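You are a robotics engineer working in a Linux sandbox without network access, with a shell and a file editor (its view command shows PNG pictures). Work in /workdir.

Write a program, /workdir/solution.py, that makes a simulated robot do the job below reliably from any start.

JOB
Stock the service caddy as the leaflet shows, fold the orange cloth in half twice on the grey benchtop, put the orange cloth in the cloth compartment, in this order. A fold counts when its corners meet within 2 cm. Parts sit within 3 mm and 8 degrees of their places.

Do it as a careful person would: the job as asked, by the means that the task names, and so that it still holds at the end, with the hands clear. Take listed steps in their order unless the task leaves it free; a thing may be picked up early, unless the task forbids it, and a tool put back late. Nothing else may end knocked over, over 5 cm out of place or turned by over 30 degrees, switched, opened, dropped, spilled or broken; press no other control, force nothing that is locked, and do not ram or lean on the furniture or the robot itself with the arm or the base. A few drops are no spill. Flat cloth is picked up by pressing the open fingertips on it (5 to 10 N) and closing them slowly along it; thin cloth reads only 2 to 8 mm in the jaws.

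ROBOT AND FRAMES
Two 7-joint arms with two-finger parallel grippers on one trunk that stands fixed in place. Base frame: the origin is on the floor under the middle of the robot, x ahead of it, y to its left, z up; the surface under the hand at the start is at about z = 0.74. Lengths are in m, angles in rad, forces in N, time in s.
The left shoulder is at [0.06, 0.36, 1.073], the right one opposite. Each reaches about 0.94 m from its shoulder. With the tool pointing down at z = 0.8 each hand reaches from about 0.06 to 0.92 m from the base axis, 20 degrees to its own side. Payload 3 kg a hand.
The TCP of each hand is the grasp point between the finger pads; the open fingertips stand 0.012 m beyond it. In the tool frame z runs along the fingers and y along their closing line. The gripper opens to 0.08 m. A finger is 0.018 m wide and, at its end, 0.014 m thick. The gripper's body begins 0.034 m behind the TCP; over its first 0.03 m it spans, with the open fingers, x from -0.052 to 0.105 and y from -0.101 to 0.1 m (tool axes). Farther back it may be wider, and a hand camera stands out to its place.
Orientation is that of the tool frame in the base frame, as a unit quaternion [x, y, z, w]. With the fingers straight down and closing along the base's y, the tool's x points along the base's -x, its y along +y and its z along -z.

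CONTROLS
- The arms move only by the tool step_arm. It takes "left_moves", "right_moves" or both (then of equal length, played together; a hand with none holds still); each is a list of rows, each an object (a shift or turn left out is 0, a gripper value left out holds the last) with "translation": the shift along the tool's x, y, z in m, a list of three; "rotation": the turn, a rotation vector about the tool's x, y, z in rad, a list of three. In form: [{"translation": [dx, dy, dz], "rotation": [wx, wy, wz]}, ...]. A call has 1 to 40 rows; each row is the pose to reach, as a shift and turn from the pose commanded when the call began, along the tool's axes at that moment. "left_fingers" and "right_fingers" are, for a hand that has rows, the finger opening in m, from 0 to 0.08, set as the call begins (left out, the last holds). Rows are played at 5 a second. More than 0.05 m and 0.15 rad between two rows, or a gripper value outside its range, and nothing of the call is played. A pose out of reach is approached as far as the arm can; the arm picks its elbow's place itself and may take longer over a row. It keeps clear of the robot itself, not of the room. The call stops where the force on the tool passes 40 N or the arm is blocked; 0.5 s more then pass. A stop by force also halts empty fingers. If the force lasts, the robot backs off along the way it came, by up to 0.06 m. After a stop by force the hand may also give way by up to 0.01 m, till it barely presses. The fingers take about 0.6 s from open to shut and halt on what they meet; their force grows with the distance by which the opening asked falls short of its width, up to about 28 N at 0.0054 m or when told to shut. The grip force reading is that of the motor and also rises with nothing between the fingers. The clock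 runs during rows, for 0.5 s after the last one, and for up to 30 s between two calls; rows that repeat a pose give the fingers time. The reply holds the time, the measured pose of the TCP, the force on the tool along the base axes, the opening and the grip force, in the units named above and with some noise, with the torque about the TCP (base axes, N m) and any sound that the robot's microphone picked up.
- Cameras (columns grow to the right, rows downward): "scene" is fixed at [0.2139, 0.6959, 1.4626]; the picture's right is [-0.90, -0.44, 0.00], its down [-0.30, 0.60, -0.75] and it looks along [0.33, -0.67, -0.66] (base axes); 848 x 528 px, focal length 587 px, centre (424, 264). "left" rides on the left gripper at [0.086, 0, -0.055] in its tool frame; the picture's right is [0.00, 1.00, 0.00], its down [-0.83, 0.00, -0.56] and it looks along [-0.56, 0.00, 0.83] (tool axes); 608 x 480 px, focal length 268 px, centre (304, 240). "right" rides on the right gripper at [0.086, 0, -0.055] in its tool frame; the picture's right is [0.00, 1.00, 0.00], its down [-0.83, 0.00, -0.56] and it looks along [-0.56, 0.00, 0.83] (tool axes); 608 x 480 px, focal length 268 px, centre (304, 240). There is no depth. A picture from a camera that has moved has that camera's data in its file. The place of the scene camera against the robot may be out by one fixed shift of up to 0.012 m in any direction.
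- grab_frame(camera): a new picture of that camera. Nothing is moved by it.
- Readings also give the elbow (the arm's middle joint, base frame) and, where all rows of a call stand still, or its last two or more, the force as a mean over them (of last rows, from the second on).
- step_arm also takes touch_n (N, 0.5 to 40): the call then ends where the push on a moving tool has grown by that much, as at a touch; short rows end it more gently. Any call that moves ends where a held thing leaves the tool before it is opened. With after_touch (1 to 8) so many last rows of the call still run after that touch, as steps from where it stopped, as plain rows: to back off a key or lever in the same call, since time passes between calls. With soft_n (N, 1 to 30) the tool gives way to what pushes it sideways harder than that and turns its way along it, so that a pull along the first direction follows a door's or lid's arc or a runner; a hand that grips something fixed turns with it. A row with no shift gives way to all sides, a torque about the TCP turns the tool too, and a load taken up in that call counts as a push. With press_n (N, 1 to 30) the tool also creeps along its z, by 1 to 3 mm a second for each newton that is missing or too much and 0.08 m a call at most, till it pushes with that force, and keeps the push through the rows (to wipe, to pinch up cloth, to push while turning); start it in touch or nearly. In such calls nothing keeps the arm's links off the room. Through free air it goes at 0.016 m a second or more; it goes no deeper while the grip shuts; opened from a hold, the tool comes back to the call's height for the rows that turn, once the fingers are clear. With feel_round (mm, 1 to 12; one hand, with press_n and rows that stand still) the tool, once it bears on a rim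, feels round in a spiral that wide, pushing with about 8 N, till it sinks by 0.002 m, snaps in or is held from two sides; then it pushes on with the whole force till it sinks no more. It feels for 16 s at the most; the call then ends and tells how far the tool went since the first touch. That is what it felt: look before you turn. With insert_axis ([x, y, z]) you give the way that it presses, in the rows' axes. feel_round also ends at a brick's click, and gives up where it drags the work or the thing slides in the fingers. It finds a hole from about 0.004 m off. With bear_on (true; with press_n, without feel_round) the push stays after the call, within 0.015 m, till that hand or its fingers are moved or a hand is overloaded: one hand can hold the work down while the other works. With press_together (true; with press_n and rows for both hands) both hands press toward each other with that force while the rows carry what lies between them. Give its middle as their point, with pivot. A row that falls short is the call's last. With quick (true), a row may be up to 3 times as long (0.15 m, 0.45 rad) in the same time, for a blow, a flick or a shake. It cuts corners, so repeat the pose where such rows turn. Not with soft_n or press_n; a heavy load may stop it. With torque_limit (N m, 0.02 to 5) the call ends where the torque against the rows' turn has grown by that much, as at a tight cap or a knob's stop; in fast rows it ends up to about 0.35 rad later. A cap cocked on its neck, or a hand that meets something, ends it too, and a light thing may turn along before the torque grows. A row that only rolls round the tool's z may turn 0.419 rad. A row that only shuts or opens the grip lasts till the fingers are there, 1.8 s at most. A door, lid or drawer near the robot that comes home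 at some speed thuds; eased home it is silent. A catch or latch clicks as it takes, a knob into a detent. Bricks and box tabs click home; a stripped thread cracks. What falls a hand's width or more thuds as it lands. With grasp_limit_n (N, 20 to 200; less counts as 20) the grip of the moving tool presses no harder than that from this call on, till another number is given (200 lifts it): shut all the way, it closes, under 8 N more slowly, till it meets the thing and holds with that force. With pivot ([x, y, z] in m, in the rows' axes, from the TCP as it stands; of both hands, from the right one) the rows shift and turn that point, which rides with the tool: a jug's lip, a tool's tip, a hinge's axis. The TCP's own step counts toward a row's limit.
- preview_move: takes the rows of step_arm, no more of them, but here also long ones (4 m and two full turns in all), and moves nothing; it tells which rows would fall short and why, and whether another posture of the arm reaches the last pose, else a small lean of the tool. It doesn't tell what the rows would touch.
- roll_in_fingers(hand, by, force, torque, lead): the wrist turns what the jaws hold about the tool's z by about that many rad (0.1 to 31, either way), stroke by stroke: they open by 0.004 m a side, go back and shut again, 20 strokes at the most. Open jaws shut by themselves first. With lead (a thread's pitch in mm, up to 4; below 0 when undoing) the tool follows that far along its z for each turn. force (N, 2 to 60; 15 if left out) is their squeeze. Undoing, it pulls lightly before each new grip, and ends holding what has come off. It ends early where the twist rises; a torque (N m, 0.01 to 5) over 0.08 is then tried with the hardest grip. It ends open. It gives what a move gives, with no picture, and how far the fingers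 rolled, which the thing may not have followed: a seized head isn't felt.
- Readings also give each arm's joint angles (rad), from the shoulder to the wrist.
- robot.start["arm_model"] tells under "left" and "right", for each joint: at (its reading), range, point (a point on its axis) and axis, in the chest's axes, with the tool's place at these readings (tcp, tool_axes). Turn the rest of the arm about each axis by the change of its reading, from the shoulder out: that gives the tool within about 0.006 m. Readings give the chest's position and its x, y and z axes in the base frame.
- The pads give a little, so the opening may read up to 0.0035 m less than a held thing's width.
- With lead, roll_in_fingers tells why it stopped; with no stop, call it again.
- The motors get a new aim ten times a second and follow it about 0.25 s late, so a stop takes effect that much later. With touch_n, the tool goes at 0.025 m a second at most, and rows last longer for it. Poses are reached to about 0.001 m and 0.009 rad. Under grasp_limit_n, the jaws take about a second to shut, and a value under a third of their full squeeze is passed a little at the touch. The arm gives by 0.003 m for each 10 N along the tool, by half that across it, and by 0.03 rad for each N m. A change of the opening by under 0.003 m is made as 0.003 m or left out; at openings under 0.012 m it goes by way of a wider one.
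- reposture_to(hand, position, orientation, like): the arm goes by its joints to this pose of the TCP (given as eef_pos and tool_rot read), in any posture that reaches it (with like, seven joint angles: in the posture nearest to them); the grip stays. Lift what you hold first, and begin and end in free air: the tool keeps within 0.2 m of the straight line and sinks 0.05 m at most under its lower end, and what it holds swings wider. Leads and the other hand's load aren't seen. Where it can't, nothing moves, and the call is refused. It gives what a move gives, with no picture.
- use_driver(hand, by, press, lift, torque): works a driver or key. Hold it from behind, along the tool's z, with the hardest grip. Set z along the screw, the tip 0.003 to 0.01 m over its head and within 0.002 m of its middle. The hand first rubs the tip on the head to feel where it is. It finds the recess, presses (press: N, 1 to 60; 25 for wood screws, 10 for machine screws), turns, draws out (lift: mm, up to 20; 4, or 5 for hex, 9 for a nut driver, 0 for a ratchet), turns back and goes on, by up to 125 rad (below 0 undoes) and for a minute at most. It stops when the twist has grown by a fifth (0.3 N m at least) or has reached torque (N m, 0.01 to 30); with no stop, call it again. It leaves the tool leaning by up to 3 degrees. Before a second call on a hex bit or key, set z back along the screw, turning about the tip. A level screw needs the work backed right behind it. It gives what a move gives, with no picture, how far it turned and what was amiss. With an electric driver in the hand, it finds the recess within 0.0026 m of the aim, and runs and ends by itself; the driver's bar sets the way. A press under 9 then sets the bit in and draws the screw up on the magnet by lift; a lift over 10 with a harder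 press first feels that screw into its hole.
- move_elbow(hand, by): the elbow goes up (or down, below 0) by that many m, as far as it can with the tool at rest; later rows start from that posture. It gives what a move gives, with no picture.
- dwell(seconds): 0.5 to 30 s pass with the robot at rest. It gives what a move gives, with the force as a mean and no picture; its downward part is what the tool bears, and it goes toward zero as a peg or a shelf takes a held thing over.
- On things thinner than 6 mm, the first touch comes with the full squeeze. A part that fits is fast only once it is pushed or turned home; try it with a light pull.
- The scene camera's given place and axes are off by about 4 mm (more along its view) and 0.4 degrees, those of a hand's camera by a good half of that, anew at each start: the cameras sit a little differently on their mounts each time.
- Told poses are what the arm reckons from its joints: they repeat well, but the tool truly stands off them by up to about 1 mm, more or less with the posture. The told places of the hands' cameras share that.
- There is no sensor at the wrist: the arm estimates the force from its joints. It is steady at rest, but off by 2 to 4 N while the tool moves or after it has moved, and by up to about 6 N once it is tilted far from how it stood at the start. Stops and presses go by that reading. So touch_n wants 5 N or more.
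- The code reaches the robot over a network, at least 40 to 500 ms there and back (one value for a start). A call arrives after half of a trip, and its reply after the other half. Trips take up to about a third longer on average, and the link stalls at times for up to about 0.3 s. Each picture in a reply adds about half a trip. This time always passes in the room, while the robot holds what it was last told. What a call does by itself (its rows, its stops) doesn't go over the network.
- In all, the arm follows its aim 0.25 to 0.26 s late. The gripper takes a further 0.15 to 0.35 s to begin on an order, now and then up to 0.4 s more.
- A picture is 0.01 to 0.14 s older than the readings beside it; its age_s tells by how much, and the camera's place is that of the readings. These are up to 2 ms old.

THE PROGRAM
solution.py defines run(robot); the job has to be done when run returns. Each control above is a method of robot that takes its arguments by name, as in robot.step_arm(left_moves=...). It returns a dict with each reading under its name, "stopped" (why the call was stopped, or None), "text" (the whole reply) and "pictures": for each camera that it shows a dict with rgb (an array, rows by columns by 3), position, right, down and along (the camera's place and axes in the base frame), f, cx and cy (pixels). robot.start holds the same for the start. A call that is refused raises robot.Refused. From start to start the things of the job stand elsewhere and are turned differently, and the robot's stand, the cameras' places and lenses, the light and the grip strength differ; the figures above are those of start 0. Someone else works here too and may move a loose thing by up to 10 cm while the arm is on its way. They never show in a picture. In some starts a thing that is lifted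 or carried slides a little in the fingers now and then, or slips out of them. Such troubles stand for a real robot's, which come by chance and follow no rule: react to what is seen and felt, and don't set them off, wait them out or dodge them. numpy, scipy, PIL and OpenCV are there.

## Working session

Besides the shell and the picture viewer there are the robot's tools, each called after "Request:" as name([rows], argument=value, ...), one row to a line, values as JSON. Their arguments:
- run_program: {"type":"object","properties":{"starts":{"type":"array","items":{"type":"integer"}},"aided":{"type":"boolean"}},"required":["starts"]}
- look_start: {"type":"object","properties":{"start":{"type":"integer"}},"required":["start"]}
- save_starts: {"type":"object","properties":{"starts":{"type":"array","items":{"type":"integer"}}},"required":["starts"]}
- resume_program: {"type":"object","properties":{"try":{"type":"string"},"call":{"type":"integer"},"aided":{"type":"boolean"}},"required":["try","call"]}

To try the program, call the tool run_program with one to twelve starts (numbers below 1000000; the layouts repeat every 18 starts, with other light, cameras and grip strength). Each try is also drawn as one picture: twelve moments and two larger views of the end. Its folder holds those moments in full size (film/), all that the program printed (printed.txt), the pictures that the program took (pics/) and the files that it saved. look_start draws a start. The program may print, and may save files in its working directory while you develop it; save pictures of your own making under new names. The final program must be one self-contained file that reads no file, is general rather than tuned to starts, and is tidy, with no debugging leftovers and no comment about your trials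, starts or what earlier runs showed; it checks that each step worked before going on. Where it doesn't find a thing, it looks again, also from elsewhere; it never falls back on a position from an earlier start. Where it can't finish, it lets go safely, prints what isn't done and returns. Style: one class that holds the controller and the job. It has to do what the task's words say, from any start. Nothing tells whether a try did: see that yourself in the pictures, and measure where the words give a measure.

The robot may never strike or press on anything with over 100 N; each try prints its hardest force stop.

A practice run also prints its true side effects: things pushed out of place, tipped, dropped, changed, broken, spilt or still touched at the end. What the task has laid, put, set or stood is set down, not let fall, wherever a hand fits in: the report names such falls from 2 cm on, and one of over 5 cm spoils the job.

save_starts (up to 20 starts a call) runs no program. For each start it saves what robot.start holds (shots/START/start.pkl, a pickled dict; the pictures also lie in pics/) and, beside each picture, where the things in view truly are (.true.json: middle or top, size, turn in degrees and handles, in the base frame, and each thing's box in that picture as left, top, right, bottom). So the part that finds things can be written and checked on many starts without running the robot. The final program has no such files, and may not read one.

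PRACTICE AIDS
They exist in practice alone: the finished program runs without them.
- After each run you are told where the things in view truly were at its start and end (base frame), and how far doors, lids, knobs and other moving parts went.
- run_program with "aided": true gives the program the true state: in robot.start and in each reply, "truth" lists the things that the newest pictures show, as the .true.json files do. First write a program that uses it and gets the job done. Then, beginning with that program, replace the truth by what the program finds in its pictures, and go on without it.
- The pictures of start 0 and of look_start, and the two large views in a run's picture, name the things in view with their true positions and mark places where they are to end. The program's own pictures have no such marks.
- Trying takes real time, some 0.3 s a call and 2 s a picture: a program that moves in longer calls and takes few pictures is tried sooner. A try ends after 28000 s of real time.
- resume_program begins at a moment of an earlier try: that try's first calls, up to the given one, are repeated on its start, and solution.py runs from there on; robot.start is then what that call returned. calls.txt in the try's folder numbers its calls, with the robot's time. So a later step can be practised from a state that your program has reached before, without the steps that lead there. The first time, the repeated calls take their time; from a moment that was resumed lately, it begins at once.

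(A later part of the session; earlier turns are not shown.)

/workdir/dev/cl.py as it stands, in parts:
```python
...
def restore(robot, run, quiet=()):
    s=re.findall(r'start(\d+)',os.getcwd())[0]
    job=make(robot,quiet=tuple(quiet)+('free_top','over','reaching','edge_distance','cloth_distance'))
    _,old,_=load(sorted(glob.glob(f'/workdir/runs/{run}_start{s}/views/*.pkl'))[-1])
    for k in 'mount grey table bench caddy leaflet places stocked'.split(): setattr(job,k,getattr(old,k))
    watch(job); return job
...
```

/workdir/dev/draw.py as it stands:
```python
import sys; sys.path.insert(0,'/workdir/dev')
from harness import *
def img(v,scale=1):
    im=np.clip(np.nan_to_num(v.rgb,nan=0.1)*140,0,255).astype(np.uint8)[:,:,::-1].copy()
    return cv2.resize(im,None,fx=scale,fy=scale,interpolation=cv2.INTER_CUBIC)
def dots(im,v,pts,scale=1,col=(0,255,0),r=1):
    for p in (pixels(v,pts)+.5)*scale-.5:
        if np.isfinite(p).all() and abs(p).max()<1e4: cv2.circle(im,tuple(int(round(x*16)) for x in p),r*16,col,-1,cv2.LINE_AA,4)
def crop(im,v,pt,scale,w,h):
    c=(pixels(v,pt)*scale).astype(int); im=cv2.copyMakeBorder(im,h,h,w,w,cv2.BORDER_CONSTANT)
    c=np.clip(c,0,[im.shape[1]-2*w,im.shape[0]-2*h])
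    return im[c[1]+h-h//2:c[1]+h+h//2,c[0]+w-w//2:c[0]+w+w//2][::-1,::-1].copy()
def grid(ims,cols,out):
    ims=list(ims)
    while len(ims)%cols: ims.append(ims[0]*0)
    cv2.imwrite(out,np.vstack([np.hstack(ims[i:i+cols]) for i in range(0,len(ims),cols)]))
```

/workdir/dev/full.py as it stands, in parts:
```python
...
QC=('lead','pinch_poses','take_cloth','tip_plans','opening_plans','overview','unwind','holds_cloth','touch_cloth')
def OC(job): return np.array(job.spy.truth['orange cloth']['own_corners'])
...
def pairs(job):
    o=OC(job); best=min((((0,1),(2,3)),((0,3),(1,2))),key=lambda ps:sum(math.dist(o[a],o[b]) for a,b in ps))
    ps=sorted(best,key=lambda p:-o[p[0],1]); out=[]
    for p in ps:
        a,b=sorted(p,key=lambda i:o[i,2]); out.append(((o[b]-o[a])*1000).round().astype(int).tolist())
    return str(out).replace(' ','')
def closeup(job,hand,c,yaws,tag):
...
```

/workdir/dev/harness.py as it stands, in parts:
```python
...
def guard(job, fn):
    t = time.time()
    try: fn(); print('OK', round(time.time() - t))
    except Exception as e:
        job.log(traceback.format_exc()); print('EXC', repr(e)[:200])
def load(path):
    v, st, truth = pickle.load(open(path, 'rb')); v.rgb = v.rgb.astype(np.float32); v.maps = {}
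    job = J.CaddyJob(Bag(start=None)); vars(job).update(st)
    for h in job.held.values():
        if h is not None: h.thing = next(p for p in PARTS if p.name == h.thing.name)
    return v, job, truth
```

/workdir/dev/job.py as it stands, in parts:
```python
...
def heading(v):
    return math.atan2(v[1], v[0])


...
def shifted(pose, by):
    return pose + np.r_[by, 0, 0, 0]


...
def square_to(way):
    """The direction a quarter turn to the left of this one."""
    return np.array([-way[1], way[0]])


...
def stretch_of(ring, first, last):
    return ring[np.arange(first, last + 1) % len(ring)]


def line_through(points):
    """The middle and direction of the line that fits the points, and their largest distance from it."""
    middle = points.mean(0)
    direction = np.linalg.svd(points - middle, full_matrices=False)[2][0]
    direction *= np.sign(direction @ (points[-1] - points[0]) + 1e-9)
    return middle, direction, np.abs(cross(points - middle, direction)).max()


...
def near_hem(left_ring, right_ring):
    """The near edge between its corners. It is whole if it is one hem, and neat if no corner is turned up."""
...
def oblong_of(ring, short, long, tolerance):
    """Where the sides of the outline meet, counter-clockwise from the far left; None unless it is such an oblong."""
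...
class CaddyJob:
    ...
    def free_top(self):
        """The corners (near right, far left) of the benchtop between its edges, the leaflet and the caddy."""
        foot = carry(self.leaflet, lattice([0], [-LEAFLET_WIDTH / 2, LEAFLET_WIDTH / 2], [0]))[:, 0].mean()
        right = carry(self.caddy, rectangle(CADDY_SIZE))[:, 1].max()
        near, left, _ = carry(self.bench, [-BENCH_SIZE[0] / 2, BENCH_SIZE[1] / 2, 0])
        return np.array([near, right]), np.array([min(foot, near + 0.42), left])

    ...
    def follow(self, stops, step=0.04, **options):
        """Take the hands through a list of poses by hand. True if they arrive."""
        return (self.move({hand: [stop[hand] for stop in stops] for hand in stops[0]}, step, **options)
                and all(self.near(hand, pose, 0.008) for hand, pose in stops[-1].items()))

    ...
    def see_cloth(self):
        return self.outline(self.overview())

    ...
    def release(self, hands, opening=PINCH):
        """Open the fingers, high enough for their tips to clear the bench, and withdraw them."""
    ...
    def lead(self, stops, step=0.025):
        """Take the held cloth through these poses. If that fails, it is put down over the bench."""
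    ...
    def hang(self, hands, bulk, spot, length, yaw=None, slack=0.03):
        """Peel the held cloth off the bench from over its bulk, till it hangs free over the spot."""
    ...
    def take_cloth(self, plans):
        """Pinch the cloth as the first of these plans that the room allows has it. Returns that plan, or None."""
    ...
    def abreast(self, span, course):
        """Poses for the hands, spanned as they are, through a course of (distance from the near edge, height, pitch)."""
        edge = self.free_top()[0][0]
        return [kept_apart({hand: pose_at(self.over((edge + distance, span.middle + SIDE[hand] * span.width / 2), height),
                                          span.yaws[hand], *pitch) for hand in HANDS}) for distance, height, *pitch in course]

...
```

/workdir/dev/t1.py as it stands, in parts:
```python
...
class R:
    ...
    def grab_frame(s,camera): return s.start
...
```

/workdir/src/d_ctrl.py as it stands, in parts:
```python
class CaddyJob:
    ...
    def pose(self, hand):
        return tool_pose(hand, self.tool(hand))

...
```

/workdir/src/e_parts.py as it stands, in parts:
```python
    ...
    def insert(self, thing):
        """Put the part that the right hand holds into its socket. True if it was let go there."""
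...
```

```bash
cd /workdir; cat src/b_geom.py; cat dev/full.py dev/cl.py dev/harness.py dev/cs.py dev/pick.py
```

```text
# ---------------------------------------------------------------- geometry

def unit(v):
    return v / (np.linalg.norm(v, axis=-1, keepdims=True) + 1e-12)


def wrap(angle, around=0.0, period=2 * math.pi):
    return (angle - around + period / 2) % period - period / 2 + around


def heading(v):
    return math.atan2(v[1], v[0])


def place(origin, turn=(0, 0, 0)):
    """The matrix of a place, from its origin and a rotation vector or a yaw."""
    matrix = np.eye(4)
    matrix[:3, :3] = Rotation.from_rotvec(UP * turn if np.isscalar(turn) else turn).as_matrix()
    matrix[:3, 3] = origin
    return matrix


def carry(matrix, points):
    return np.asarray(points) @ matrix[:3, :3].T + matrix[:3, 3]


def tool_place(pose):
    matrix = place(pose[:3])
    matrix[:3, :3] = Rotation.from_euler("ZYX", [pose[3], -pose[4], pose[5]]).as_matrix() * [-1, 1, -1]
    return matrix


def tool_pose(hand, matrix):
    """The pose of a tool place, with the yaw taken within the wrist's range."""
    yaw, pitch, roll = Rotation.from_matrix(matrix[:3, :3] * [-1, 1, -1]).as_euler("ZYX")
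    middle = heading(matrix[:3, 3] - SHOULDER[hand]) - SIDE[hand] * math.pi / 4
    return np.r_[matrix[:3, 3], wrap(yaw, middle), -pitch, roll]


def pose_at(point, yaw=0.0, pitch=0.0, roll=0.0):
    return np.r_[point, yaw, pitch, roll]


def shifted(pose, by):
    return pose + np.r_[by, 0, 0, 0]


def lifted(poses, by):
    return {hand: shifted(pose, UP * by) for hand, pose in poses.items()}


def backed(pose, distance):
    return shifted(pose, -distance * tool_place(pose)[:3, 2])


def viewing(point, distance, yaw=0.0, pitch=-0.3):
    """The tool pose whose camera has the point in the clear part of its picture."""
    axes = tool_place(pose_at((0, 0, 0), yaw, pitch))[:3, :3]
    camera = np.asarray(point) - distance * axes @ [-0.37, 0, 0.93]
    return pose_at(camera - axes @ [0.086, 0, -0.055], yaw, pitch)


def steps_between(a, b, step, turn=0.13):
    return max(1, math.ceil(max(np.linalg.norm(b[:3] - a[:3]) / step, np.linalg.norm(b[3:] - a[3:]) / turn)))


def subdivided(course, count):
    return np.vstack([np.linspace(a, b, count + 1)[1:] for a, b in zip(course, course[1:])])


def lattice(*axes):
    return np.stack(np.meshgrid(*axes, indexing="ij"), -1).reshape(-1, len(axes))


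def block(low, high, pitch):
    return lattice(*[np.linspace(a, b, math.ceil((b - a) / pitch) + 1) for a, b in zip(low, high)])


def along_ring(ring, pitch, shortest=0.0):
    """Points along the sides of a closed polygon that are long enough, and its direction at each."""
    points, directions = [], []
    for a, b in zip(ring, np.roll(ring, -1, 0)):
        length = np.linalg.norm(b - a)
        count = max(int(length > shortest), round(length / pitch))
        share = (np.arange(count) + 1) / (count + 1)
        points.append(a + share[:, None] * (b - a))
        directions.append(np.tile(unit(b - a), (count, 1)))
    return np.vstack(points), np.vstack(directions)


def rectangle(size, z=0.0):
    return np.c_[np.array([[1, 1], [-1, 1], [-1, -1], [1, -1]]) * np.array(size[:2]) / 2, np.full(4, z)]


def lies(matrix):
    return matrix[2, 2] < 0.7


def end_for_end(thing, matrix):
    return matrix @ place(UP * thing.body.top, (math.pi, 0, 0))


def postures(thing, fallen, step):
    """The ways in which a part can stand, or lie, on the origin."""
    if not fallen:
        return [place((0, 0, 0), yaw) for yaw in np.arange(0, step / 2 if thing.round else 3.1, step)]
    return [place(UP * thing.size[side] / 2, yaw) @ place((0, 0, 0), (0, math.pi / 2, 0))
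            @ place(-UP * thing.height / 2, side * math.pi / 2)
            for side in range(2 - thing.round) for yaw in np.arange(0, 6.2 if len(thing.solids) > 1 else 3.1, step)]


def squared(thing, in_hand):
    """How a part sits in the tool's frame once the closing pads have squared it up."""
    local = in_hand[1, :3] * [1, 1, 0]
    across = in_hand[:3, :3] @ unit(local if thing.round else local * (np.abs(local) == np.abs(local).max()))
    matrix = place((0, 0, 0), np.cross(across, [0, 1, 0])) @ in_hand
    matrix[1, 3] = 0
    return matrix


def solid_distance(shape, matrix, points):
    local = (points - matrix[:3, 3]) @ matrix[:3, :3]
    if shape.round:
        across = np.linalg.norm(local[:, :2], axis=1, keepdims=True) - shape.size[0] / 2
    else:
        across = np.abs(local[:, :2]) - shape.size / 2
    gaps = np.c_[across, np.maximum(local[:, 2] - shape.top, shape.bottom - local[:, 2])]
    return np.linalg.norm(np.maximum(gaps, 0), axis=1) + np.minimum(gaps.max(1), 0)


def caddy_distance(matrix, points):
    """Distance from the caddy, with only the cloth compartment taken as hollow."""
    local = (points - matrix[:3, 3]) @ matrix[:3, :3]
    outside = (np.abs(local[:, :2]) - np.array(CADDY_SIZE[:2]) / 2).max(1)
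    hollow = COMPARTMENT_SIZE / 2 - np.abs(local[:, :2] - COMPARTMENT_MIDDLE).max(1)
    return np.maximum.reduce([outside, hollow, local[:, 2] - CADDY_SIZE[2]])


def leaflet_distance(matrix, points):
    """Distance from the leaflet with its stand, whose origin is the middle of its foot."""
    x, y, z = ((points - matrix[:3, 3]) @ matrix[:3, :3]).T
    slope = unit(np.subtract(LEAFLET_TOP, LEAFLET_FOOT))
    front = np.maximum(z * slope[0] - x * slope[1], -x)
    gaps = np.c_[np.maximum.reduce([front, z - LEAFLET_TOP[1], x - LEAFLET_DEPTH]), np.abs(y) - LEAFLET_WIDTH / 2]
    return np.linalg.norm(np.maximum(gaps, 0), axis=1) + np.minimum(gaps.max(1), 0)


# ---------------------------------------------------------------- the arm's shape

HAND_BODY = np.vstack([
    block((-0.013, -0.096, -0.034), (0.013, 0.096, -0.034), 0.012),
    block((-0.023, -0.102, -0.066), (0.023, 0.102, -0.066), 0.024),
    block((-0.023, -0.102, -0.115), (0.023, 0.102, -0.115), 0.046),
    block((-0.052, -0.017, -0.083), (-0.028, 0.017, -0.043), 0.024),
    block((0.024, -0.016, -0.044), (0.108, 0.016, -0.044), 0.017),
    block((0.072, -0.016, -0.083), (0.108, 0.016, -0.064), 0.024),
])
PAD = block((-0.009, 0, -0.005), (0.009, 0.0145, FINGERTIP), 0.009)
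KNUCKLE = np.vstack([block((-0.010, 0.010, -0.012), (0.010, 0.020, -0.012), 0.01),
                     block((-0.011, 0.010, -0.034), (0.011, 0.027, -0.021), 0.013)])


def fingers(opening, shape):
    one = shape + [0, opening / 2, 0]
    return one, one * [1, -1, 1]


def hand_balls(hand, pose):
    return np.vstack([np.c_[carry(tool_place(pose), HAND_BODY), np.full(len(HAND_BODY), 0.004)], arm_shape(hand, pose)[1]])


def gap_between(balls, others):
    return (cdist(balls[:, :3], others[:, :3]) - balls[:, 3:] - others[:, 3]).min()


def arms_gap(poses):
    return gap_between(*[hand_balls(hand, pose) for hand, pose in poses.items()])


def leaned(pose, turn):
    """The pose, turned about its TCP by a rotation vector."""
    matrix = place(pose[:3], turn)[:3, :3] @ tool_place(pose)[:3, :3]
    yaw, pitch, roll = Rotation.from_matrix(matrix * [-1, 1, -1]).as_euler("ZYX")
    return pose_at(pose[:3], wrap(yaw, pose[3]), -pitch, roll)


def at_ease(hand, pose):
    """The pose, leaned no more than the arm needs far out or close to its shoulder."""
    outward = unit((pose[:3] - SHOULDER[hand]) * [1, 1, 0])
    for lean in sorted(np.arange(-19, 20) * 0.05, key=abs):
        eased = leaned(pose, lean * np.cross(outward, UP))
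        flange = backed(eased, 0.207)[:3] - SHOULDER[hand]
        if math.hypot(*flange[:2]) > 0.33 and arm_shape(hand, shifted(eased, 0.02 * outward))[0]:
            return eased
    return pose


def kept_apart(poses):
    """The hands' poses at ease, and leaned away from each other till there is room between them."""
    if len(poses) == 1:
        return {hand: at_ease(hand, pose) for hand, pose in poses.items()}
    axis = np.cross(UP, unit((poses["left"] - poses["right"])[:3]))
    for lean in np.arange(0, 0.75, 0.05):
        apart = {hand: at_ease(hand, leaned(pose, SIDE[hand] * lean * axis)) for hand, pose in poses.items()}
        if arms_gap(apart) > ELBOW_ROOM:
            break
    return apart


def arm_shape(hand, pose):
    """Whether the arm reaches the pose with its elbow up, and balls that cover its wrist."""
    matrix = tool_place(pose)
    axis = matrix[:3, 2]
    flange = pose[:3] - 0.207 * axis
    outward = unit((flange - SHOULDER[hand]) * [1, 1, 0])
    hinge = np.cross(outward, UP)
    for _ in range(4):
        offset = unit(np.cross(hinge, axis))
        wrist = flange - 0.088 * offset
        span = wrist - SHOULDER[hand]
        length = np.linalg.norm(span)
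        outward = unit(span * [1, 1, 0])
        corner = math.acos(np.clip((0.3928**2 + length**2 - 0.3266**2) / (2 * 0.3928 * length), -1, 1))
        slope = math.asin(span[2] / length) - corner - 0.212
        forearm = outward * math.cos(slope) + UP * math.sin(slope)
        bend = np.cross(axis, forearm)
        hinge = unit(bend + 0.3 * max(0.0, 1 - np.linalg.norm(bend) / 0.5) * np.cross(outward, UP))
        hinge *= math.copysign(1, hinge @ np.cross(outward, UP) + 0.3)
    flex = math.atan2(bend @ hinge, axis @ forearm)
    twist = wrap(math.atan2(hinge @ matrix[:3, 0], -hinge @ matrix[:3, 1]), pose[3] - heading(outward))
    twist *= SIDE[hand]
    sideways = abs(axis @ np.cross(outward, UP))
    reached = 0.215 < length < 0.695 and -3.4 < twist < 1.85 and (flex > 0.25 or flex > -0.4 and sideways < 0.08)
    inner = wrist + SIDE[hand] * 0.075 * hinge
    balls = [(pose[:3] - 0.14 * axis, 0.055), (flange, 0.06), (flange - 0.05 * axis, 0.055), (wrist, 0.065),
             (inner, 0.06), (inner - 0.1 * forearm, 0.06), (wrist - 0.22 * forearm, 0.075)]
    return reached, np.array([np.r_[centre, radius] for centre, radius in balls])
from cl import *
QC=('lead','pinch_poses','take_cloth','tip_plans','opening_plans','overview','unwind','holds_cloth','touch_cloth')
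def OC(job): return np.array(job.spy.truth['orange cloth']['own_corners'])
def rel(job):
    o=OC(job); o=o[np.argsort(o[:,2])]; return str(((o-o[0])[1:]*1000).round().astype(int).tolist()).replace(' ','')+' d%.0f/%.0f'%(1e3*cdist(o[:,:2],o[:,:2]).max(),1e3*cdist(o,o).max())
def pairs(job):
    o=OC(job); best=min((((0,1),(2,3)),((0,3),(1,2))),key=lambda ps:sum(math.dist(o[a],o[b]) for a,b in ps))
    ps=sorted(best,key=lambda p:-o[p[0],1]); out=[]
    for p in ps:
        a,b=sorted(p,key=lambda i:o[i,2]); out.append(((o[b]-o[a])*1000).round().astype(int).tolist())
    return str(out).replace(' ','')
def closeup(job,hand,c,yaws,tag):
    for yaw in yaws:
        p=next((p for p in [at_ease(hand,viewing(np.r_[c[:2],.742],d,yaw,pt)) for d,pt in ((.15,-.1),(.15,.15),(.18,.2),(.22,.2))] if job.clearance(hand,[p],.08,'cloth')>.015),None)
        if p is None or not job.follow([{hand:shifted(p,UP*.04)},{hand:p}],grips={hand:.08}): continue
        v=job.look(hand); u,w=pixels(v,np.r_[c[:2],.742]).astype(int); job.log('CLOSE',tag,hand,yaw)
        im=np.clip(np.nan_to_num(v.rgb)*170,0,255).astype(np.uint8)[:,:,::-1].copy()
        for q in OC(job): cv2.circle(im,tuple(pixels(v,q).round().astype(int).tolist()),0,(255,0,0),-1)
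        im=np.pad(im,((100,100),(100,100),(0,0)))[w+40:w+160,u+20:u+180]
        cv2.imwrite(f'cloth/{tag}{job.spy.n:04d}.jpg',cv2.resize(im[::-1,::-1],None,fx=3,fy=3,interpolation=cv2.INTER_CUBIC))
def instrument(job):
    def pic(hand,tag='s'):
        v=job.robot.grab_frame(camera=hand)['pictures'][hand]['rgb']; cv2.imwrite(f'cloth/{tag}{job.spy.n:04d}.jpg',v[::-1,::-1,::-1])
        T=job.spy.truth.get('orange cloth'); T and job.log('pic',job.pose(hand),T['corners'],T['own_corners'])
    job.spy.pic=pic; last={'m':None}; see=job.see_cloth
    def wrap_(name):
        m=getattr(job,name)
        def g(*a,**k):
            r=m(*a,**k); last['m']=(name,r)
            if name=='stowed' and 'orange cloth' in job.spy.truth:
                T=job.spy.truth['orange cloth']; c=carry(np.linalg.inv(job.caddy),np.array(T['corners']))[:,:2]-COMPARTMENT_MIDDLE
                job.log('#STOWED',r,rel(job),'out %.0f'%(1e3*(np.abs(c).max()-.095))); job.log('corners',c.round(3).tolist()); closeup(job,'right',np.median(OC(job),axis=0),(0,1.7),'e')
            return r
        setattr(job,name,g)
    for n in ('open_cloth','fold_again','stow','stowed'): wrap_(n)
    def see2(*a,**k):
        ring=see(*a,**k)
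        if last['m'] and last['m'][1] and job.T and ring is not None:
            n=last['m'][0]
            if n=='open_cloth' and last['m'][1]=='first fold': job.log('#F1',pairs(job),oblong_of(ring,.1415,.283,TUNE.tol) is not None); os.rename(f'cloth/{job.spy.n:04d}.png',f'cloth/a{job.spy.n:04d}.png')
            if n=='fold_again': job.log('#F2',rel(job),oblong_of(ring,.1415,.1415,TUNE.tol) is not None); os.rename(f'cloth/{job.spy.n:04d}.png',f'cloth/b{job.spy.n:04d}.png')
            o=OC(job)
            if n=='open_cloth' and last['m'][1]=='first fold':
                closeup(job,'left',o[o[:,1].argmax()],(0,),'c'); job.follow([{'left':shifted(job.pose('left'),[0,.05,.1])}]); closeup(job,'right',o[o[:,1].argmin()],(0,),'c'); job.follow([{'right':shifted(job.pose('right'),[0,-.05,.1])}])
            if n=='fold_again':
                job.park('left'); closeup(job,'right',np.median(o,axis=0),(0,1.7),'d'); job.follow([{'right':shifted(job.pose('right'),[0,0,.08])}])
        last['m']=None
        return ring
    job.see_cloth=see2
def start_no(): return int(re.findall(r'start(\d+)',os.getcwd())[0])
def full(robot,cap,repeat=False,**tune):
    vars(TUNE).update(tune)
    job=make(robot,quiet=QC); watch(job); instrument(job); job.spy.cap=cap
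    def go():
        job.survey(); job.scan()
        for t in PARTS: job.stock(t)
        job.log('STOCKED',tune)
        job.pack_cloth()
        while repeat: job.pack_cloth()
    guard(job,go)
def again(robot,run,cap=1e9,**tune):
    vars(TUNE).update(tune)
    job=restore(robot,run,QC); instrument(job); job.spy.cap=job.spy.t+cap; job.log('STOCKED'); guard(job,job.pack_cloth)
"""cloth dev helpers"""
import sys,glob,os,re; sys.path.insert(0,'/workdir/dev')
from draw import *
def restore(robot, run, quiet=()):
    s=re.findall(r'start(\d+)',os.getcwd())[0]
    job=make(robot,quiet=tuple(quiet)+('free_top','over','reaching','edge_distance','cloth_distance'))
    _,old,_=load(sorted(glob.glob(f'/workdir/runs/{run}_start{s}/views/*.pkl'))[-1])
    for k in 'mount grey table bench caddy leaflet places stocked'.split(): setattr(job,k,getattr(old,k))
    watch(job); return job
def ortho(job,views,T=None,ring=None,label=''):
    low,high=job.free_top(); pit=.0016
    xs=np.arange(low[0]+.44,low[0]-.06,-pit); ys=np.arange(high[1]+.05,low[1]-.05,-pit)[:420]
    sp=lattice(xs,ys,[job.table+.002]).reshape(len(xs),len(ys),3)
    a=np.array([sample(v.rgb,pixels(v,sp)) for v in views])
    k=0 if T is None or T['centre'][1]>(low[1]+high[1])/2 or len(a)==1 else 1
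    im=np.where(np.isnan(a[k]),a[(k+1)%len(a)],a[k]); im=np.clip(np.nan_to_num(im)*150,0,255).astype(np.uint8)[:,:,::-1].copy()
    px=lambda p:(int(round((ys[0]-p[1])/pit)),int(round((xs[0]-p[0])/pit)))
    if ring is not None:
        for p in ring[::3]: cv2.circle(im,px(p),0,(255,0,0),-1)
    if T:
        for i,p in enumerate(T['own_corners']): cv2.circle(im,px(p),3,[(0,255,0),(255,255,0),(255,0,255),(255,255,255)][i],-1 if p[2]<.7425 else 1)
        label+=' open %.2f'%T['lies_open']
    cv2.putText(im,label,(3,12),0,.4,(0,255,255),1)
    return cv2.resize(im,(400,300),interpolation=cv2.INTER_AREA)
def watch(job):
    see=job.see_cloth; os.makedirs('cloth',exist_ok=True)
    def g(*a,**k):
        ring=see(*a,**k); T=job.spy.truth.get('orange cloth'); job.T=T
        cv2.imwrite(f'cloth/{job.spy.n:04d}.png',ortho(job,job.views,T,ring,os.path.basename(os.getcwd())+f' {job.spy.n}'))
        pickle.dump((ring,T),open(f'cloth/{job.spy.n:04d}.pkl','wb'))
        if T: job.log('TRUE',T['own_corners'],T['lies_open'],T['top_z'])
        return ring
    job.see_cloth=g
if __name__=='__main__':
    rows=[[cv2.imread(p) for p in sorted(glob.glob(r+'/cloth/*.png'))] for g in sys.argv[3:] for r in sorted(glob.glob('/workdir/runs/'+g))]
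    n=int(sys.argv[1]); sc=float(sys.argv[2]); out=[]
    for r in rows:
        out+=r+[np.zeros((300,400,3),np.uint8)]*(-len(r)%n)
    grid([cv2.resize(i,None,fx=sc,fy=sc,interpolation=cv2.INTER_AREA) for i in out],n,'/tmp/a.png')
"""dev harness: logs calls, truth comparisons, and saves views"""
import sys, time, pickle, traceback, os, functools
import numpy as np
import job as J
from job import *
np.set_printoptions(precision=4, suppress=True, linewidth=200)
class Spy:
    def __init__(s, robot, log): s.r = robot; s.start = robot.start; s.Refused = robot.Refused; s.truth = {}; s.log = log; s.n = 0; s.t = 0; s.cap = 1e9; s.take(robot.start)
    def take(s, r):
        for t in r.get('truth') or []: s.truth[t['name']] = t
        s.t = r.get('t', s.t)
    def __getattr__(s, name):
        def f(**kw):
            if s.t > s.cap: raise TimeoutError('cap')
            r = getattr(s.r, name)(**kw); s.take(r); s.n += 1
            if name == 'reposture_to': s.log('  . reposture', r['stopped'])
            if name == 'step_arm':
                hs = [h for h in HANDS if h + '_moves' in kw]
                extra = {k: (round(v, 4) if isinstance(v, float) else v) for k, v in kw.items() if 'moves' not in k}
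                s.log(f"  . {len(kw[hs[0] + '_moves'])}r", *[f"{h[0]}{r[h + '_eef_pos']} w{r[h + '_grip_width']} F{r[h + '_force']}" for h in hs], extra or '', ('STOP ' + r['stopped'].split('): ')[-1].replace('the force on the tool ', '')[:44]) if r['stopped'] else '', [f'{k[:30]}:{str(v)[:90]}' for k, v in r.items() if 'sound' in k or 'heard' in k or 'short' in k or 'out of reach' in k] or '')
            return r
        return f
def short(v):
    if isinstance(v, np.ndarray):
        if v.shape == (4, 4): return f"[{v[:3, 3]} yaw {np.degrees(heading(v[:2, 0])):.1f} tilt {np.degrees(np.arccos(np.clip(v[2, 2], -1, 1))):.1f}]"
        return str(v.round(4).tolist()) if v.size <= 16 else f'arr{v.shape}'
    if isinstance(v, Bag):
        if hasattr(v, 'name'): return v.name.split()[0]
        if hasattr(v, 'rgb'): return 'view'
        return '{' + ' '.join(f'{k}={short(x)}' for k, x in vars(v).items()) + '}'
    if isinstance(v, (tuple, list)): return '(' + ', '.join(short(x) for x in v[:8]) + ')'
    if isinstance(v, dict): return '{' + ', '.join(f'{k}:{short(x)}' for k, x in v.items()) + '}'
    if isinstance(v, (float, np.floating)): return f'{v:.4f}'
    return 'fn' if callable(v) else str(v)
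QUIET = set('tool pose opening rows move grip near room clearance parking park look in_sight standing bench_spots hover grasps still_held setting socket run cloth_spots colour_fit guesses locate travel let_go routes doubt note hold_point onward_grasps view_from approach free_top over upward edge_distance cloth_distance on_support pinch_options aloof passable follow outline gather'.split())
def make(robot, quiet=()):
    f = open('log.txt', 'w'); t0 = time.time()
    def log(*a): print(f'{spy.n:4d} {spy.t:6.1f}', *[short(x) if isinstance(x, Bag) else x for x in a], file=f, flush=True)
    spy = Spy(robot, log); job = J.CaddyJob(spy); job.log = log; job.spy = spy
    def wrapm(name):
        m = getattr(job, name)
        def g(*a, **k):
            if name in ('stock', 'pick', 'insert', 'set_aside', 'scan'): log('>>', name, *[short(x) for x in a])
            c = time.process_time(); r = m(*a, **k); c = time.process_time() - c
            x = ''
            th = a[0] if a and isinstance(a[0], Bag) and hasattr(a[0], 'name') else None
            if name == 'measure_held' and job.held[a[0]]:
                h = job.held[a[0]]; M = job.tool(a[0]) @ h.matrix; T = spy.truth.get(h.thing.name)
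                x = f"inhand {h.matrix[:3, 3]} lean {h.matrix[0, 2]:.3f}" + (f" ERR {1000 * (carry(M, UP * h.thing.height / 2) - T['centre']).round(4)} ttilt {T['tilt']}" if T else '')
            if name in ('measure', 'inspect') and th.name in job.places:
                m_ = job.places[th.name]; T = spy.truth.get(th.name); x = short(m_) + (f" axis {m_[:3, 2].round(2)}" if lies(m_) else '')
                if T: x += f" ERR {1000 * (carry(m_, UP * th.height / 2) - T['centre']).round(4)} " + (f"ttilt {T['tilt']}" if lies(m_) or T['tilt'] > 3 else '' if th.round else f"{wrap(np.degrees(heading(m_[:2, 0])) + 90 - T['yaw'], 0, 180):.1f}")
            if name == 'seated' and th.name in spy.truth:
                T = spy.truth[th.name]; x = f"TRUE off {1000 * (T['centre'] - carry(job.socket(th, job.caddy), UP * th.height / 2)).round(4)} yaw {T['yaw']} tilt {T['tilt']}"
            if name == 'calibrate': x = f"{1000 * job.mount[a[0]][:3, 3]} {1000 * Rotation.from_matrix(job.mount[a[0]][:3, :3]).as_rotvec()} caddy {short(job.caddy)}"
            if name == 'scan': x = {n.split()[0]: (('L' if lies(m_) else '') + str(round(1000 * np.linalg.norm(carry(m_, UP * .027)[:2] - spy.truth[n]['centre'][:2]))) if n in spy.truth else ('L' if lies(m_) else '') + str(m_[:2, 3].round(3))) for n, m_ in job.places.items() if n not in job.stocked}
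            if name in ('pinch','hang','trail','release','fold_back','stow','fold_again','smooth_corners') and 'orange cloth' in spy.truth: x = 'OC ' + str(spy.truth['orange cloth']['own_corners'])
            log(name, *[short(v) for v in a if not (isinstance(v, Bag) and hasattr(v, 'rgb'))], '->', short(r), x, f'cpu {c:.1f}' if c > 1 else '')
            return r
        setattr(job, name, g)
    for name, v in vars(J.CaddyJob).items():
        if callable(v) and not name.startswith('_') and name not in QUIET and name not in quiet: wrapm(name)
    for fn in ('refine',):
        orig = getattr(J, fn)
        def g(*a, orig=orig, **k):
            r = orig(*a, **k); os.environ.get('V') and log('    refine', short(r)); return r
        setattr(J, fn, g)
    look = job.look
    def lk(hand):
        v = look(hand)
        os.makedirs('views', exist_ok=True)
        st = {k: x for k, x in vars(job).items() if not callable(x) and k not in ("robot", "spy", "views")}
        st['reading'] = {k: x for k, x in job.reading.items() if k not in ('pictures', 'text')}
        pickle.dump((Bag(**{**vars(v), 'rgb': v.rgb.astype(np.float16)}), st, dict(spy.truth)), open(f'views/{spy.n:04d}.pkl', 'wb'))
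        return v
    job.look = lk
    return job
def guard(job, fn):
    t = time.time()
    try: fn(); print('OK', round(time.time() - t))
    except Exception as e:
        job.log(traceback.format_exc()); print('EXC', repr(e)[:200])
def load(path):
    v, st, truth = pickle.load(open(path, 'rb')); v.rgb = v.rgb.astype(np.float32); v.maps = {}
    job = J.CaddyJob(Bag(start=None)); vars(job).update(st)
    for h in job.held.values():
        if h is not None: h.thing = next(p for p in PARTS if p.name == h.thing.name)
    return v, job, truth
"""cs.py glob: one line per run of the cloth rounds"""
import sys,glob,re
for run in sorted(sum([glob.glob('/workdir/runs/'+g) for g in sys.argv[1:]],[])):
    ev=[];on=False
    for l in open(run+'/log.txt'):
        w=l.split()
        if w[2:3]==['STOCKED']: on=True; ev.append('t'+w[1][:-2])
        if 'Error' in l and 'cap' not in l and 'raise' not in l: ev.append(l.strip()[:80])
        if not on or len(w)<3: continue
        if w[2]=='TRUE': ev.append(f'|{w[0]}:{w[-2][1:] if w[-2][0]=="0" else w[-2]}')
        elif w[2]=='PLAN':
            k=re.search(r'kind=(\w+)',l).group(1)
            ev.append(('W' if 'neat=True hands' in l else 'V' if 'whole=True neat=False hands' in l else 'H') if k=='hem' else k[0].upper())
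        elif w[2]=='smooth_corners': ev.append('s')
        elif "press_n" in l and "fingers': 0.0}" in l:
            x=1e4*float(re.search(r' w(\S+)',l).group(1))
            if x<10 or x>45 or 'STOP' in l: ev.append('w%.0f'%x+('!' if 'STOP' in l else ''))
        elif 'held thing left' in l: ev.append('SLIP')
        elif 'out of reach' in l: ev.append('SHORT')
        elif 'STOP' in l and 'changed by' not in l: ev.append('STOP')
        elif w[2] in('pinch','hang','trail','stow','fold_again') and '-> False' in l: ev.append('no'+w[2])
        elif w[2]=='trailing':
            ev.append('tr:'+('None' if w[3]=='None' else ','.join('%.0f'%(1e3*float(x)) if q=='True' else 'x' for q,x in re.findall(r'square=(\w+).*?lack=([\d.]+)',l))+'/%.0f'%(1e3*float(re.search(r'width=([\d.]+)',l).group(1)))))
        elif w[2]=='#bench': pass
        elif w[2].startswith('#'): ev.append(' '.join(w[2:]).replace('True','+').replace('False','-'))
        if w[0].isdigit(): last=w[1]
    print(run.split('_')[-1][5:]+':',' '.join(ev),'T'+last[:-2] if on else '')
"""pick.py cols width run:first-last ... : sheet of cloth pictures"""
import sys; sys.path.insert(0,'/workdir/dev')
from draw import *
import glob
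ims=[]; W=int(sys.argv[2])
for a in sys.argv[3:]:
    r,*o=a.split(':'); lo,hi=map(int,o[0].split('-')) if o and o[0] else (0,9999); tags=o[1] if len(o)>1 else None
    for d in sorted(glob.glob('/workdir/runs/'+r)):
        for p in sorted(glob.glob(d+'/cloth/*.png')+glob.glob(d+'/cloth/*.jpg'),key=lambda p:p[-8:-4]):
            t=p.split('/')[-1][0]; t='0' if t.isdigit() else t
            if lo<=int(p[-8:-4])<=hi and (t in tags if tags else p.endswith('png')):
                i=cv2.resize(cv2.imread(p),(W,W*3//4),interpolation=cv2.INTER_AREA)
                if p.endswith('jpg'): cv2.putText(i,d[-7:].split('t')[-1]+' '+p[-9:-4],(3,12),0,.4,(0,255,255),1)
                ims.append(i)
grid(ims,int(sys.argv[1]),'/tmp/a.png')
```

```bash
cd /workdir
python3 dev/pick.py 5 300 047_start22:200-200 047_start30:252-252 047_start19:264-264 047_start28:385-385 047_start21:322-322 047_start25:226-243:ab 047_start30:271-288:ab; python3 - <<'E'
import pickle,glob
r,T=pickle.load(open(sorted(glob.glob('/workdir/runs/047_start25/cloth/0243.pkl'))[0],'rb')); print(T)
E
sed -n 1,60p src/c_see.py
```

```text
{'name': 'orange cloth', 'centre': [0.434, 0.143, 0.746], 'corners': [[0.363, 0.215, 0.75], [0.367, 0.069, 0.745], [0.507, 0.07, 0.751], [0.51, 0.217, 0.74]], 'top_z': 0.767, 'own_corners': [[0.361, 0.081, 0.753], [0.369, 0.076, 0.758], [0.367, 0.069, 0.745], [0.371, 0.077, 0.744]], 'lies_open': 0.25}


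# ---------------------------------------------------------------- pictures

def project(camera, focal, points):
    local = (points - camera[:3, 3]) @ camera[:3, :3]
    return local[..., :2] / np.maximum(local[..., 2:], 0.01) * focal[0] + focal[1:]


def pixels(view, points):
    return project(view.camera, view.focal, np.asarray(points))


def ground(view, spots, z):
    """Where the lines of sight through these pixels meet the level z."""
    flat = (np.asarray(spots, float) - view.focal[1:]) / view.focal[0]
    rays = np.concatenate([flat, np.ones_like(flat[..., :1])], -1) @ view.camera[:3, :3].T
    return view.camera[:3, 3] + rays * (z - view.camera[2, 3]) / np.minimum(rays[..., 2:], -1e-3)


def sample(image, spots):
    """Image values at the given pixels; NaN outside the picture."""
    flat = np.ascontiguousarray(spots, np.float32).reshape(-1, 2)
    grid = np.resize(flat, (len(flat) // 1024 + 1, 1024, 2))
    values = cv2.remap(image, grid, None, cv2.INTER_LINEAR, borderValue=(np.nan,) * 4)
    return values.reshape(-1, *image.shape[2:])[:len(flat)].reshape(spots.shape[:-1] + image.shape[2:])


def mean_seen(values, least=0.4):
    """The mean over the last axis without NaN; NaN where too few values are left."""
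    seen = np.isfinite(values)
    mean = np.where(seen, values, 0).sum(-1) / np.maximum(seen.sum(-1), 1)
    return np.where(seen.sum(-1) > least * values.shape[-1], mean, np.nan)


def cover(view, points, margin=2):
    """A mask of the pixels that the convex hull of the points takes up."""
    mask = np.zeros(view.rgb.shape[:2], np.uint8)
    hull = cv2.convexHull(np.clip(pixels(view, points), -5000, 5000).round().astype(np.int32))
    cv2.fillConvexPoly(mask, hull, 1)
    cv2.polylines(mask, [hull], True, 1, 2 * margin + 1)
    return mask > 0


def without(view, bodies):
    """The view with the pixels blanked that these convex bodies hide."""
    rgb = view.rgb.copy()
    for points in bodies:
        rgb[cover(view, points)] = np.nan
    return Bag(**{**vars(view), "rgb": rgb, "maps": {}})


def ramp(values, low, high):
    return np.clip((values - low) / (high - low), 0, 1)


def likeness(view, colour):
    """For each pixel, from 0 to 1, how well it has the named colour."""
    if colour not in view.maps:
        hue, saturation, value = cv2.split(cv2.cvtColor(np.nan_to_num(view.rgb), cv2.COLOR_RGB2HSV))
```

View /tmp/a.png

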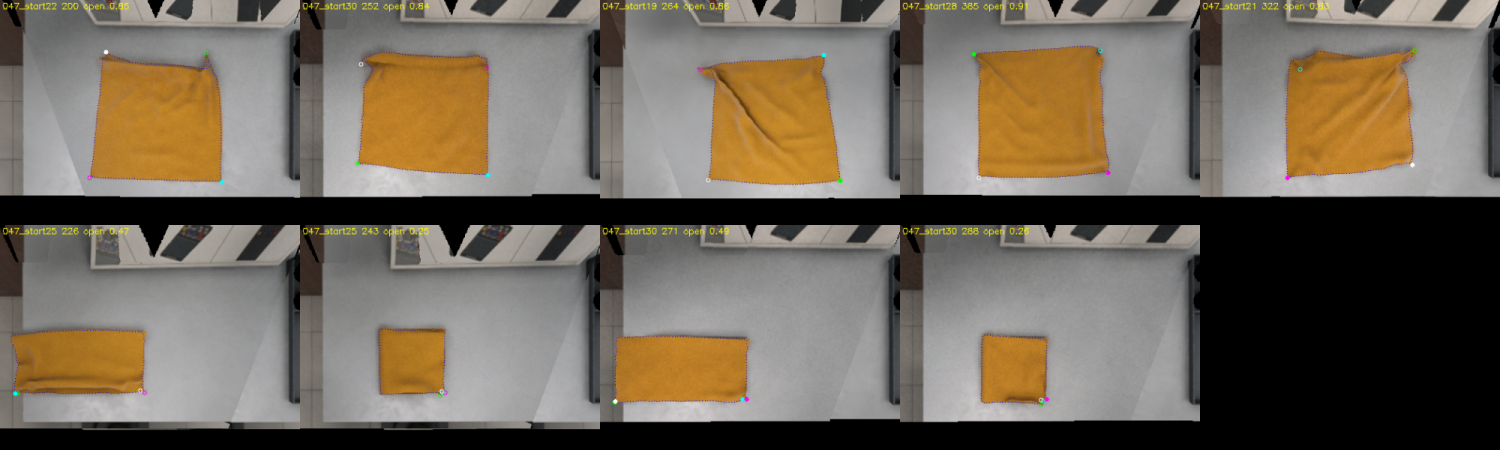

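```bash
cd /workdir; cp -r src src_047; cat > dev/y1.py <<'E'
from full import *
def side_holds(ring, hem, inset):
    holds=[]; worst=0
    for corner,first,last,s in ((hem.left,-85,-12,-1),(hem.right,12,85,1)):
        _,d,dev=line_through(stretch_of(ring,corner.index+first,corner.index+last)); worst=max(worst,dev)
        at=corner.tip+s*d*CLOTH_SIDE/2
        at=ring[np.argmin(np.linalg.norm(ring-at,axis=1))]
        holds.append((at+inset*square_to(d),heading(hem.along)))
    return holds,worst
def f1(job,inset=.013,comb=True,slack=.006):
    ring=job.see_cloth(); hem=near_hem(ring,ring); holds,worst=side_holds(ring,hem,inset)
    job.log('#hem %.0f dev %.0f'%(1e3*hem.width,1e3*worst))
    plan=job.take_cloth([Bag(kind='middle',holds=holds)])
    if plan is None: return
    low,high=job.free_top(); width=CLOTH_SIDE-2*inset-slack; middle=high[1]+JUT-CLOTH_SIDE/2
    bulk=(holds[0][0]+holds[1][0])/2
    job.log('#w%.0f'%(1e3*math.dist(holds[0][0],holds[1][0])))
    job.hang(HANDS,bulk,np.array([low[0]+.1,middle]),.18,slack=0.01)
    span=Bag(middle=middle,width=width,yaws={h:job.pose(h)[3] for h in HANDS})
    job.follow(job.abreast(span,[(.1,.18)]*2)); spic(job,'h'); job.log('#hang',pairs(job))
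    job.lead(job.abreast(span,((-0.025,0.18),(-0.025,0.1),(0.0,0.08),(0.04,0.06),(0.1,0.05),(0.16,0.04),(0.19,0.025),(0.2,0.008))),.02)
    spic(job,'h'); job.log('#laid',pairs(job))
    job.release(HANDS)
    ring=job.see_cloth(); job.log('#F1',pairs(job),oblong_of(ring,.1415,.283,TUNE.tol) is not None)
    o=OC(job)
    closeup(job,'left',o[o[:,1].argmax()],(0,),'c'); job.follow([{'left':shifted(job.pose('left'),[0,.05,.1])}]); closeup(job,'right',o[o[:,1].argmin()],(0,),'c'); job.follow([{'right':shifted(job.pose('right'),[0,-.05,.1])}])
def spic(job,tag):
    p=job.robot.grab_frame(camera='scene')['pictures']['scene']; c=np.array(job.spy.truth['orange cloth']['centre'])-p['position']
    u,v=[int(p['f']*(c@np.array(p[k]))/(c@np.array(p['along']))+p[q]) for k,q in (('right','cx'),('down','cy'))]
    im=np.pad(p['rgb'],((200,200),(200,200),(0,0)))[max(0,v+80):v+320,max(0,u+40):u+360,::-1]
    cv2.imwrite(f'cloth/{tag}{job.spy.n:04d}.jpg',im)
E
cat > solution.py <<'E'
import sys; sys.path.insert(0,'/workdir/dev')
from y1 import *
def run(robot):
    job=restore(robot,'047',QC); job.spy.cap=job.spy.t+330; job.log('STOCKED'); guard(job,lambda:f1(job))
E
```

```text
(no output)
```

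Request:
resume_program(try="047_start22", call=200, aided=true)

```text
start 22: the program ran to its end; ended at 458 s after 26 calls; force stops 0; side effects: none; picture: runs/048_start22/film.png
truly, at the start (base frame, m): white cleaner bottle middle [0.388, 0.097, 0.776], turned 80.0 degrees; black battery pack middle [0.663, 0.199, 0.769], turned 95.0 degrees; green screw tube middle [0.312, 0.223, 0.769], turned 31.0 degrees; brown oil bottle middle [0.49, 0.187, 0.77], turned -139.0 degrees; yellow grease pot middle [0.513, 0.105, 0.76], turned -59.0 degrees; purple fuse box middle [0.456, 0.128, 0.76], turned 144.0 degrees; blue servo tester middle [0.264, 0.255, 0.767], turned -75.0 degrees; red horn box middle [0.6, 0.226, 0.761], turned -58.0 degrees; orange cloth middle [0.364, -0.044, 0.758], its own corners [[0.476, -0.007, 0.741], [0.392, -0.078, 0.741], [0.278, -0.062, 0.741], [0.428, -0.013, 0.767]], 25% lying open; grey benchtop top [0.543, -0.125, 0.74], turned -90.0 degrees; cloth compartment top [0.396, -0.403, 0.744], turned -90.0 degrees; service caddy middle [0.455, -0.403, 0.752], turned -90.0 degrees; service caddy leaflet middle [0.729, -0.082, 0.873], turned -91.0 degrees
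truly, at the end (base frame, m): white cleaner bottle middle [0.583, -0.334, 0.78], turned 137.0 degrees; black battery pack middle [0.584, -0.38, 0.773], turned -91.0 degrees; green screw tube middle [0.583, -0.428, 0.773], turned 97.0 degrees; brown oil bottle middle [0.583, -0.475, 0.774], turned -80.0 degrees; yellow grease pot middle [0.522, -0.333, 0.764], turned -42.0 degrees; purple fuse box middle [0.522, -0.38, 0.764], turned -90.0 degrees; blue servo tester middle [0.521, -0.427, 0.771], turned -90.0 degrees; red horn box middle [0.521, -0.475, 0.765], turned -90.0 degrees; orange cloth middle [0.39, 0.175, 0.743], its own corners [[0.336, 0.014, 0.741], [0.315, 0.045, 0.741], [0.341, 0.321, 0.707], [0.321, 0.306, 0.731]], 49% lying open; grey benchtop top [0.543, -0.125, 0.74], turned -90.0 degrees; service caddy leaflet middle [0.729, -0.082, 0.873], turned -91.0 degrees; service caddy middle [0.455, -0.403, 0.752], turned -90.0 degrees
OK 147
```

```bash
cd /workdir; python3 dev/cs.py '048_*'; grep -v TRUE runs/048_start22/log.txt | cut -c1-260 | sed -n 4,30p; python3 dev/pick.py 3 420 048_start22::0hc
```

```text
22: t402 |3:.85 #hem 289 dev 1 M #w251 #hang [[-58,23,21],[-5,-26,15]] #laid [[-21,-19,19],[-21,31,0]] |20:.49 #F1 [[-20,-15,24],[-21,31,0]] - T458
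   3  403.9 #hem 289 dev 1
   3  403.9 PLAN {kind=middle holds=(([0.4385, 0.1138], -1.6004), ([0.4328, -0.1372], -1.6004)) hands=(left, right)}
   4  409.2   . 17r l[0.439, 0.1148, 0.7814] w0.0398 F[0.2, 1.0, -1.1] r[0.432, -0.1358, 0.7824] w0.0401 F[1.1, 0.5, 1.0] {'left_fingers': 0.04, 'right_fingers': 0.04}  
   5  411.1   . 6r l[0.4388, 0.1138, 0.7553] w0.0398 F[-0.2, 1.1, -0.8] {'touch_n': 10}  
   6  412.5   . 3r l[0.4388, 0.1135, 0.7536] w0.0398 F[-2.0, 2.1, 7.0] {'press_n': 6.5, 'left_fingers': 0.04}  
   7  418.5   . 2r l[0.4401, 0.1132, 0.7535] w0.0024 F[-1.5, 3.5, 11.7] {'press_n': 6.5, 'left_fingers': 0.0}  
   8  420.5   . 6r r[0.433, -0.1371, 0.756] w0.0401 F[0.3, -0.3, 1.3] {'touch_n': 10}  
   9  421.9   . 3r r[0.4331, -0.1369, 0.7536] w0.0401 F[-0.6, -1.6, 7.3] {'press_n': 6.5, 'right_fingers': 0.04}  
  10  424.6   . 2r r[0.433, -0.1372, 0.7537] w0.0017 F[1.5, 0.4, 6.3] {'press_n': 6.5, 'right_fingers': 0.0}  
  10  424.6 pinch {left:[0.4385, 0.1138, 0.7522, -1.6004, -0.0, 0.0], right:[0.4328, -0.1372, 0.7522, 1.5412, -0.0, 0.0]} -> True OC [[0.524, -0.177, 0.744], [0.298, -0.14, 0.741], [0.337, 0.155, 0.743], [0.575, 0.115, 0.743]] 
  10  424.6 #w251
  11  430.4   . 25r l[0.3531, 0.2998, 0.9294] w0.0022 F[0.7, 0.9, -0.5] r[0.3547, 0.0512, 0.9296] w0.0017 F[0.8, -0.9, 0.2]   
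  11  430.4 hang (left, right) [0.4357, -0.0117] [0.3535, 0.1747] 0.1800 -> True OC [[0.329, 0.016, 0.802], [0.335, 0.042, 0.787], [0.31, 0.328, 0.804], [0.367, 0.306, 0.782]] 
  11  430.4 abreast {middle=0.1747 width=0.2510 yaws={left:-1.5730, right:1.5652}} ((0.1000, 0.1800), (0.1000, 0.1800)) -> ({left:[0.3535, 0.3002, 0.9322, -1.5752, -0.0295, -0.1471], right:[0.3535, 0.0492, 0.9322, 1.5652, -0.0, 0.0]}, {left:[0.3535, 0.3002, 0.
  12  431.6   . 2r l[0.3534, 0.2996, 0.9321] w0.0022 F[0.8, 0.8, -0.5] r[0.3539, 0.0496, 0.9321] w0.0017 F[0.6, 0.5, 1.0]   
  13  431.6 #hang [[-58,23,21],[-5,-26,15]]
  13  431.6 abreast {middle=0.1747 width=0.2510 yaws={left:-1.5730, right:1.5652}} ((-0.0250, 0.1800), (-0.0250, 0.1000), (0.0000, 0.0800), (0.0400, 0.0600), (0.1000, 0.0500), (0.1600, 0.0400), (0.1900, 0.0250), (0.2000, 0.0080)) -> ({left:[0.2285, 0.3002, 0.9
  14  438.2   . 27r l[0.4533, 0.3005, 0.7611] w0.0022 F[0.3, 1.1, 0.6] r[0.4528, 0.0498, 0.7605] w0.0017 F[0.3, -0.7, 1.8]   
  15  438.2 #laid [[-21,-19,19],[-21,31,0]]
  16  440.6   . 4r l[0.4536, 0.3008, 0.7599] w0.0401 F[0.4, 1.4, -0.2] r[0.453, 0.0495, 0.7601] w0.0398 F[0.2, -0.3, 0.1] {'left_fingers': 0.04, 'right_fingers': 0.04}  
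  17  443.4   . 6r l[0.4532, 0.3794, 0.9132] w0.0401 F[-0.3, 1.0, -1.3] r[0.4535, -0.0302, 0.9122] w0.0398 F[1.1, 0.4, 0.1]   
  17  443.4 release (left, right) -> None OC [[0.336, 0.014, 0.741], [0.315, 0.045, 0.741], [0.341, 0.321, 0.707], [0.321, 0.306, 0.731]] 
  18  447.7   . 14r l[0.4685, 0.156, 1.0239] w0.0401 F[0.5, 0.0, -1.4] r[0.4676, -0.1643, 1.0234] w0.0398 F[-0.1, 0.2, 0.5] {'left_fingers': 0.04, 'right_fingers': 0.04}  
  20  447.7 see_cloth -> arr(417, 2)  
  20  447.7 #F1 [[-20,-15,24],[-21,31,0]] False
  21  451.2   . 9r l[0.3791, 0.3213, 0.8226] w0.0801 F[0.4, 0.5, -0.4] {'left_fingers': 0.08}  
  22  451.2 CLOSE c left 0
```

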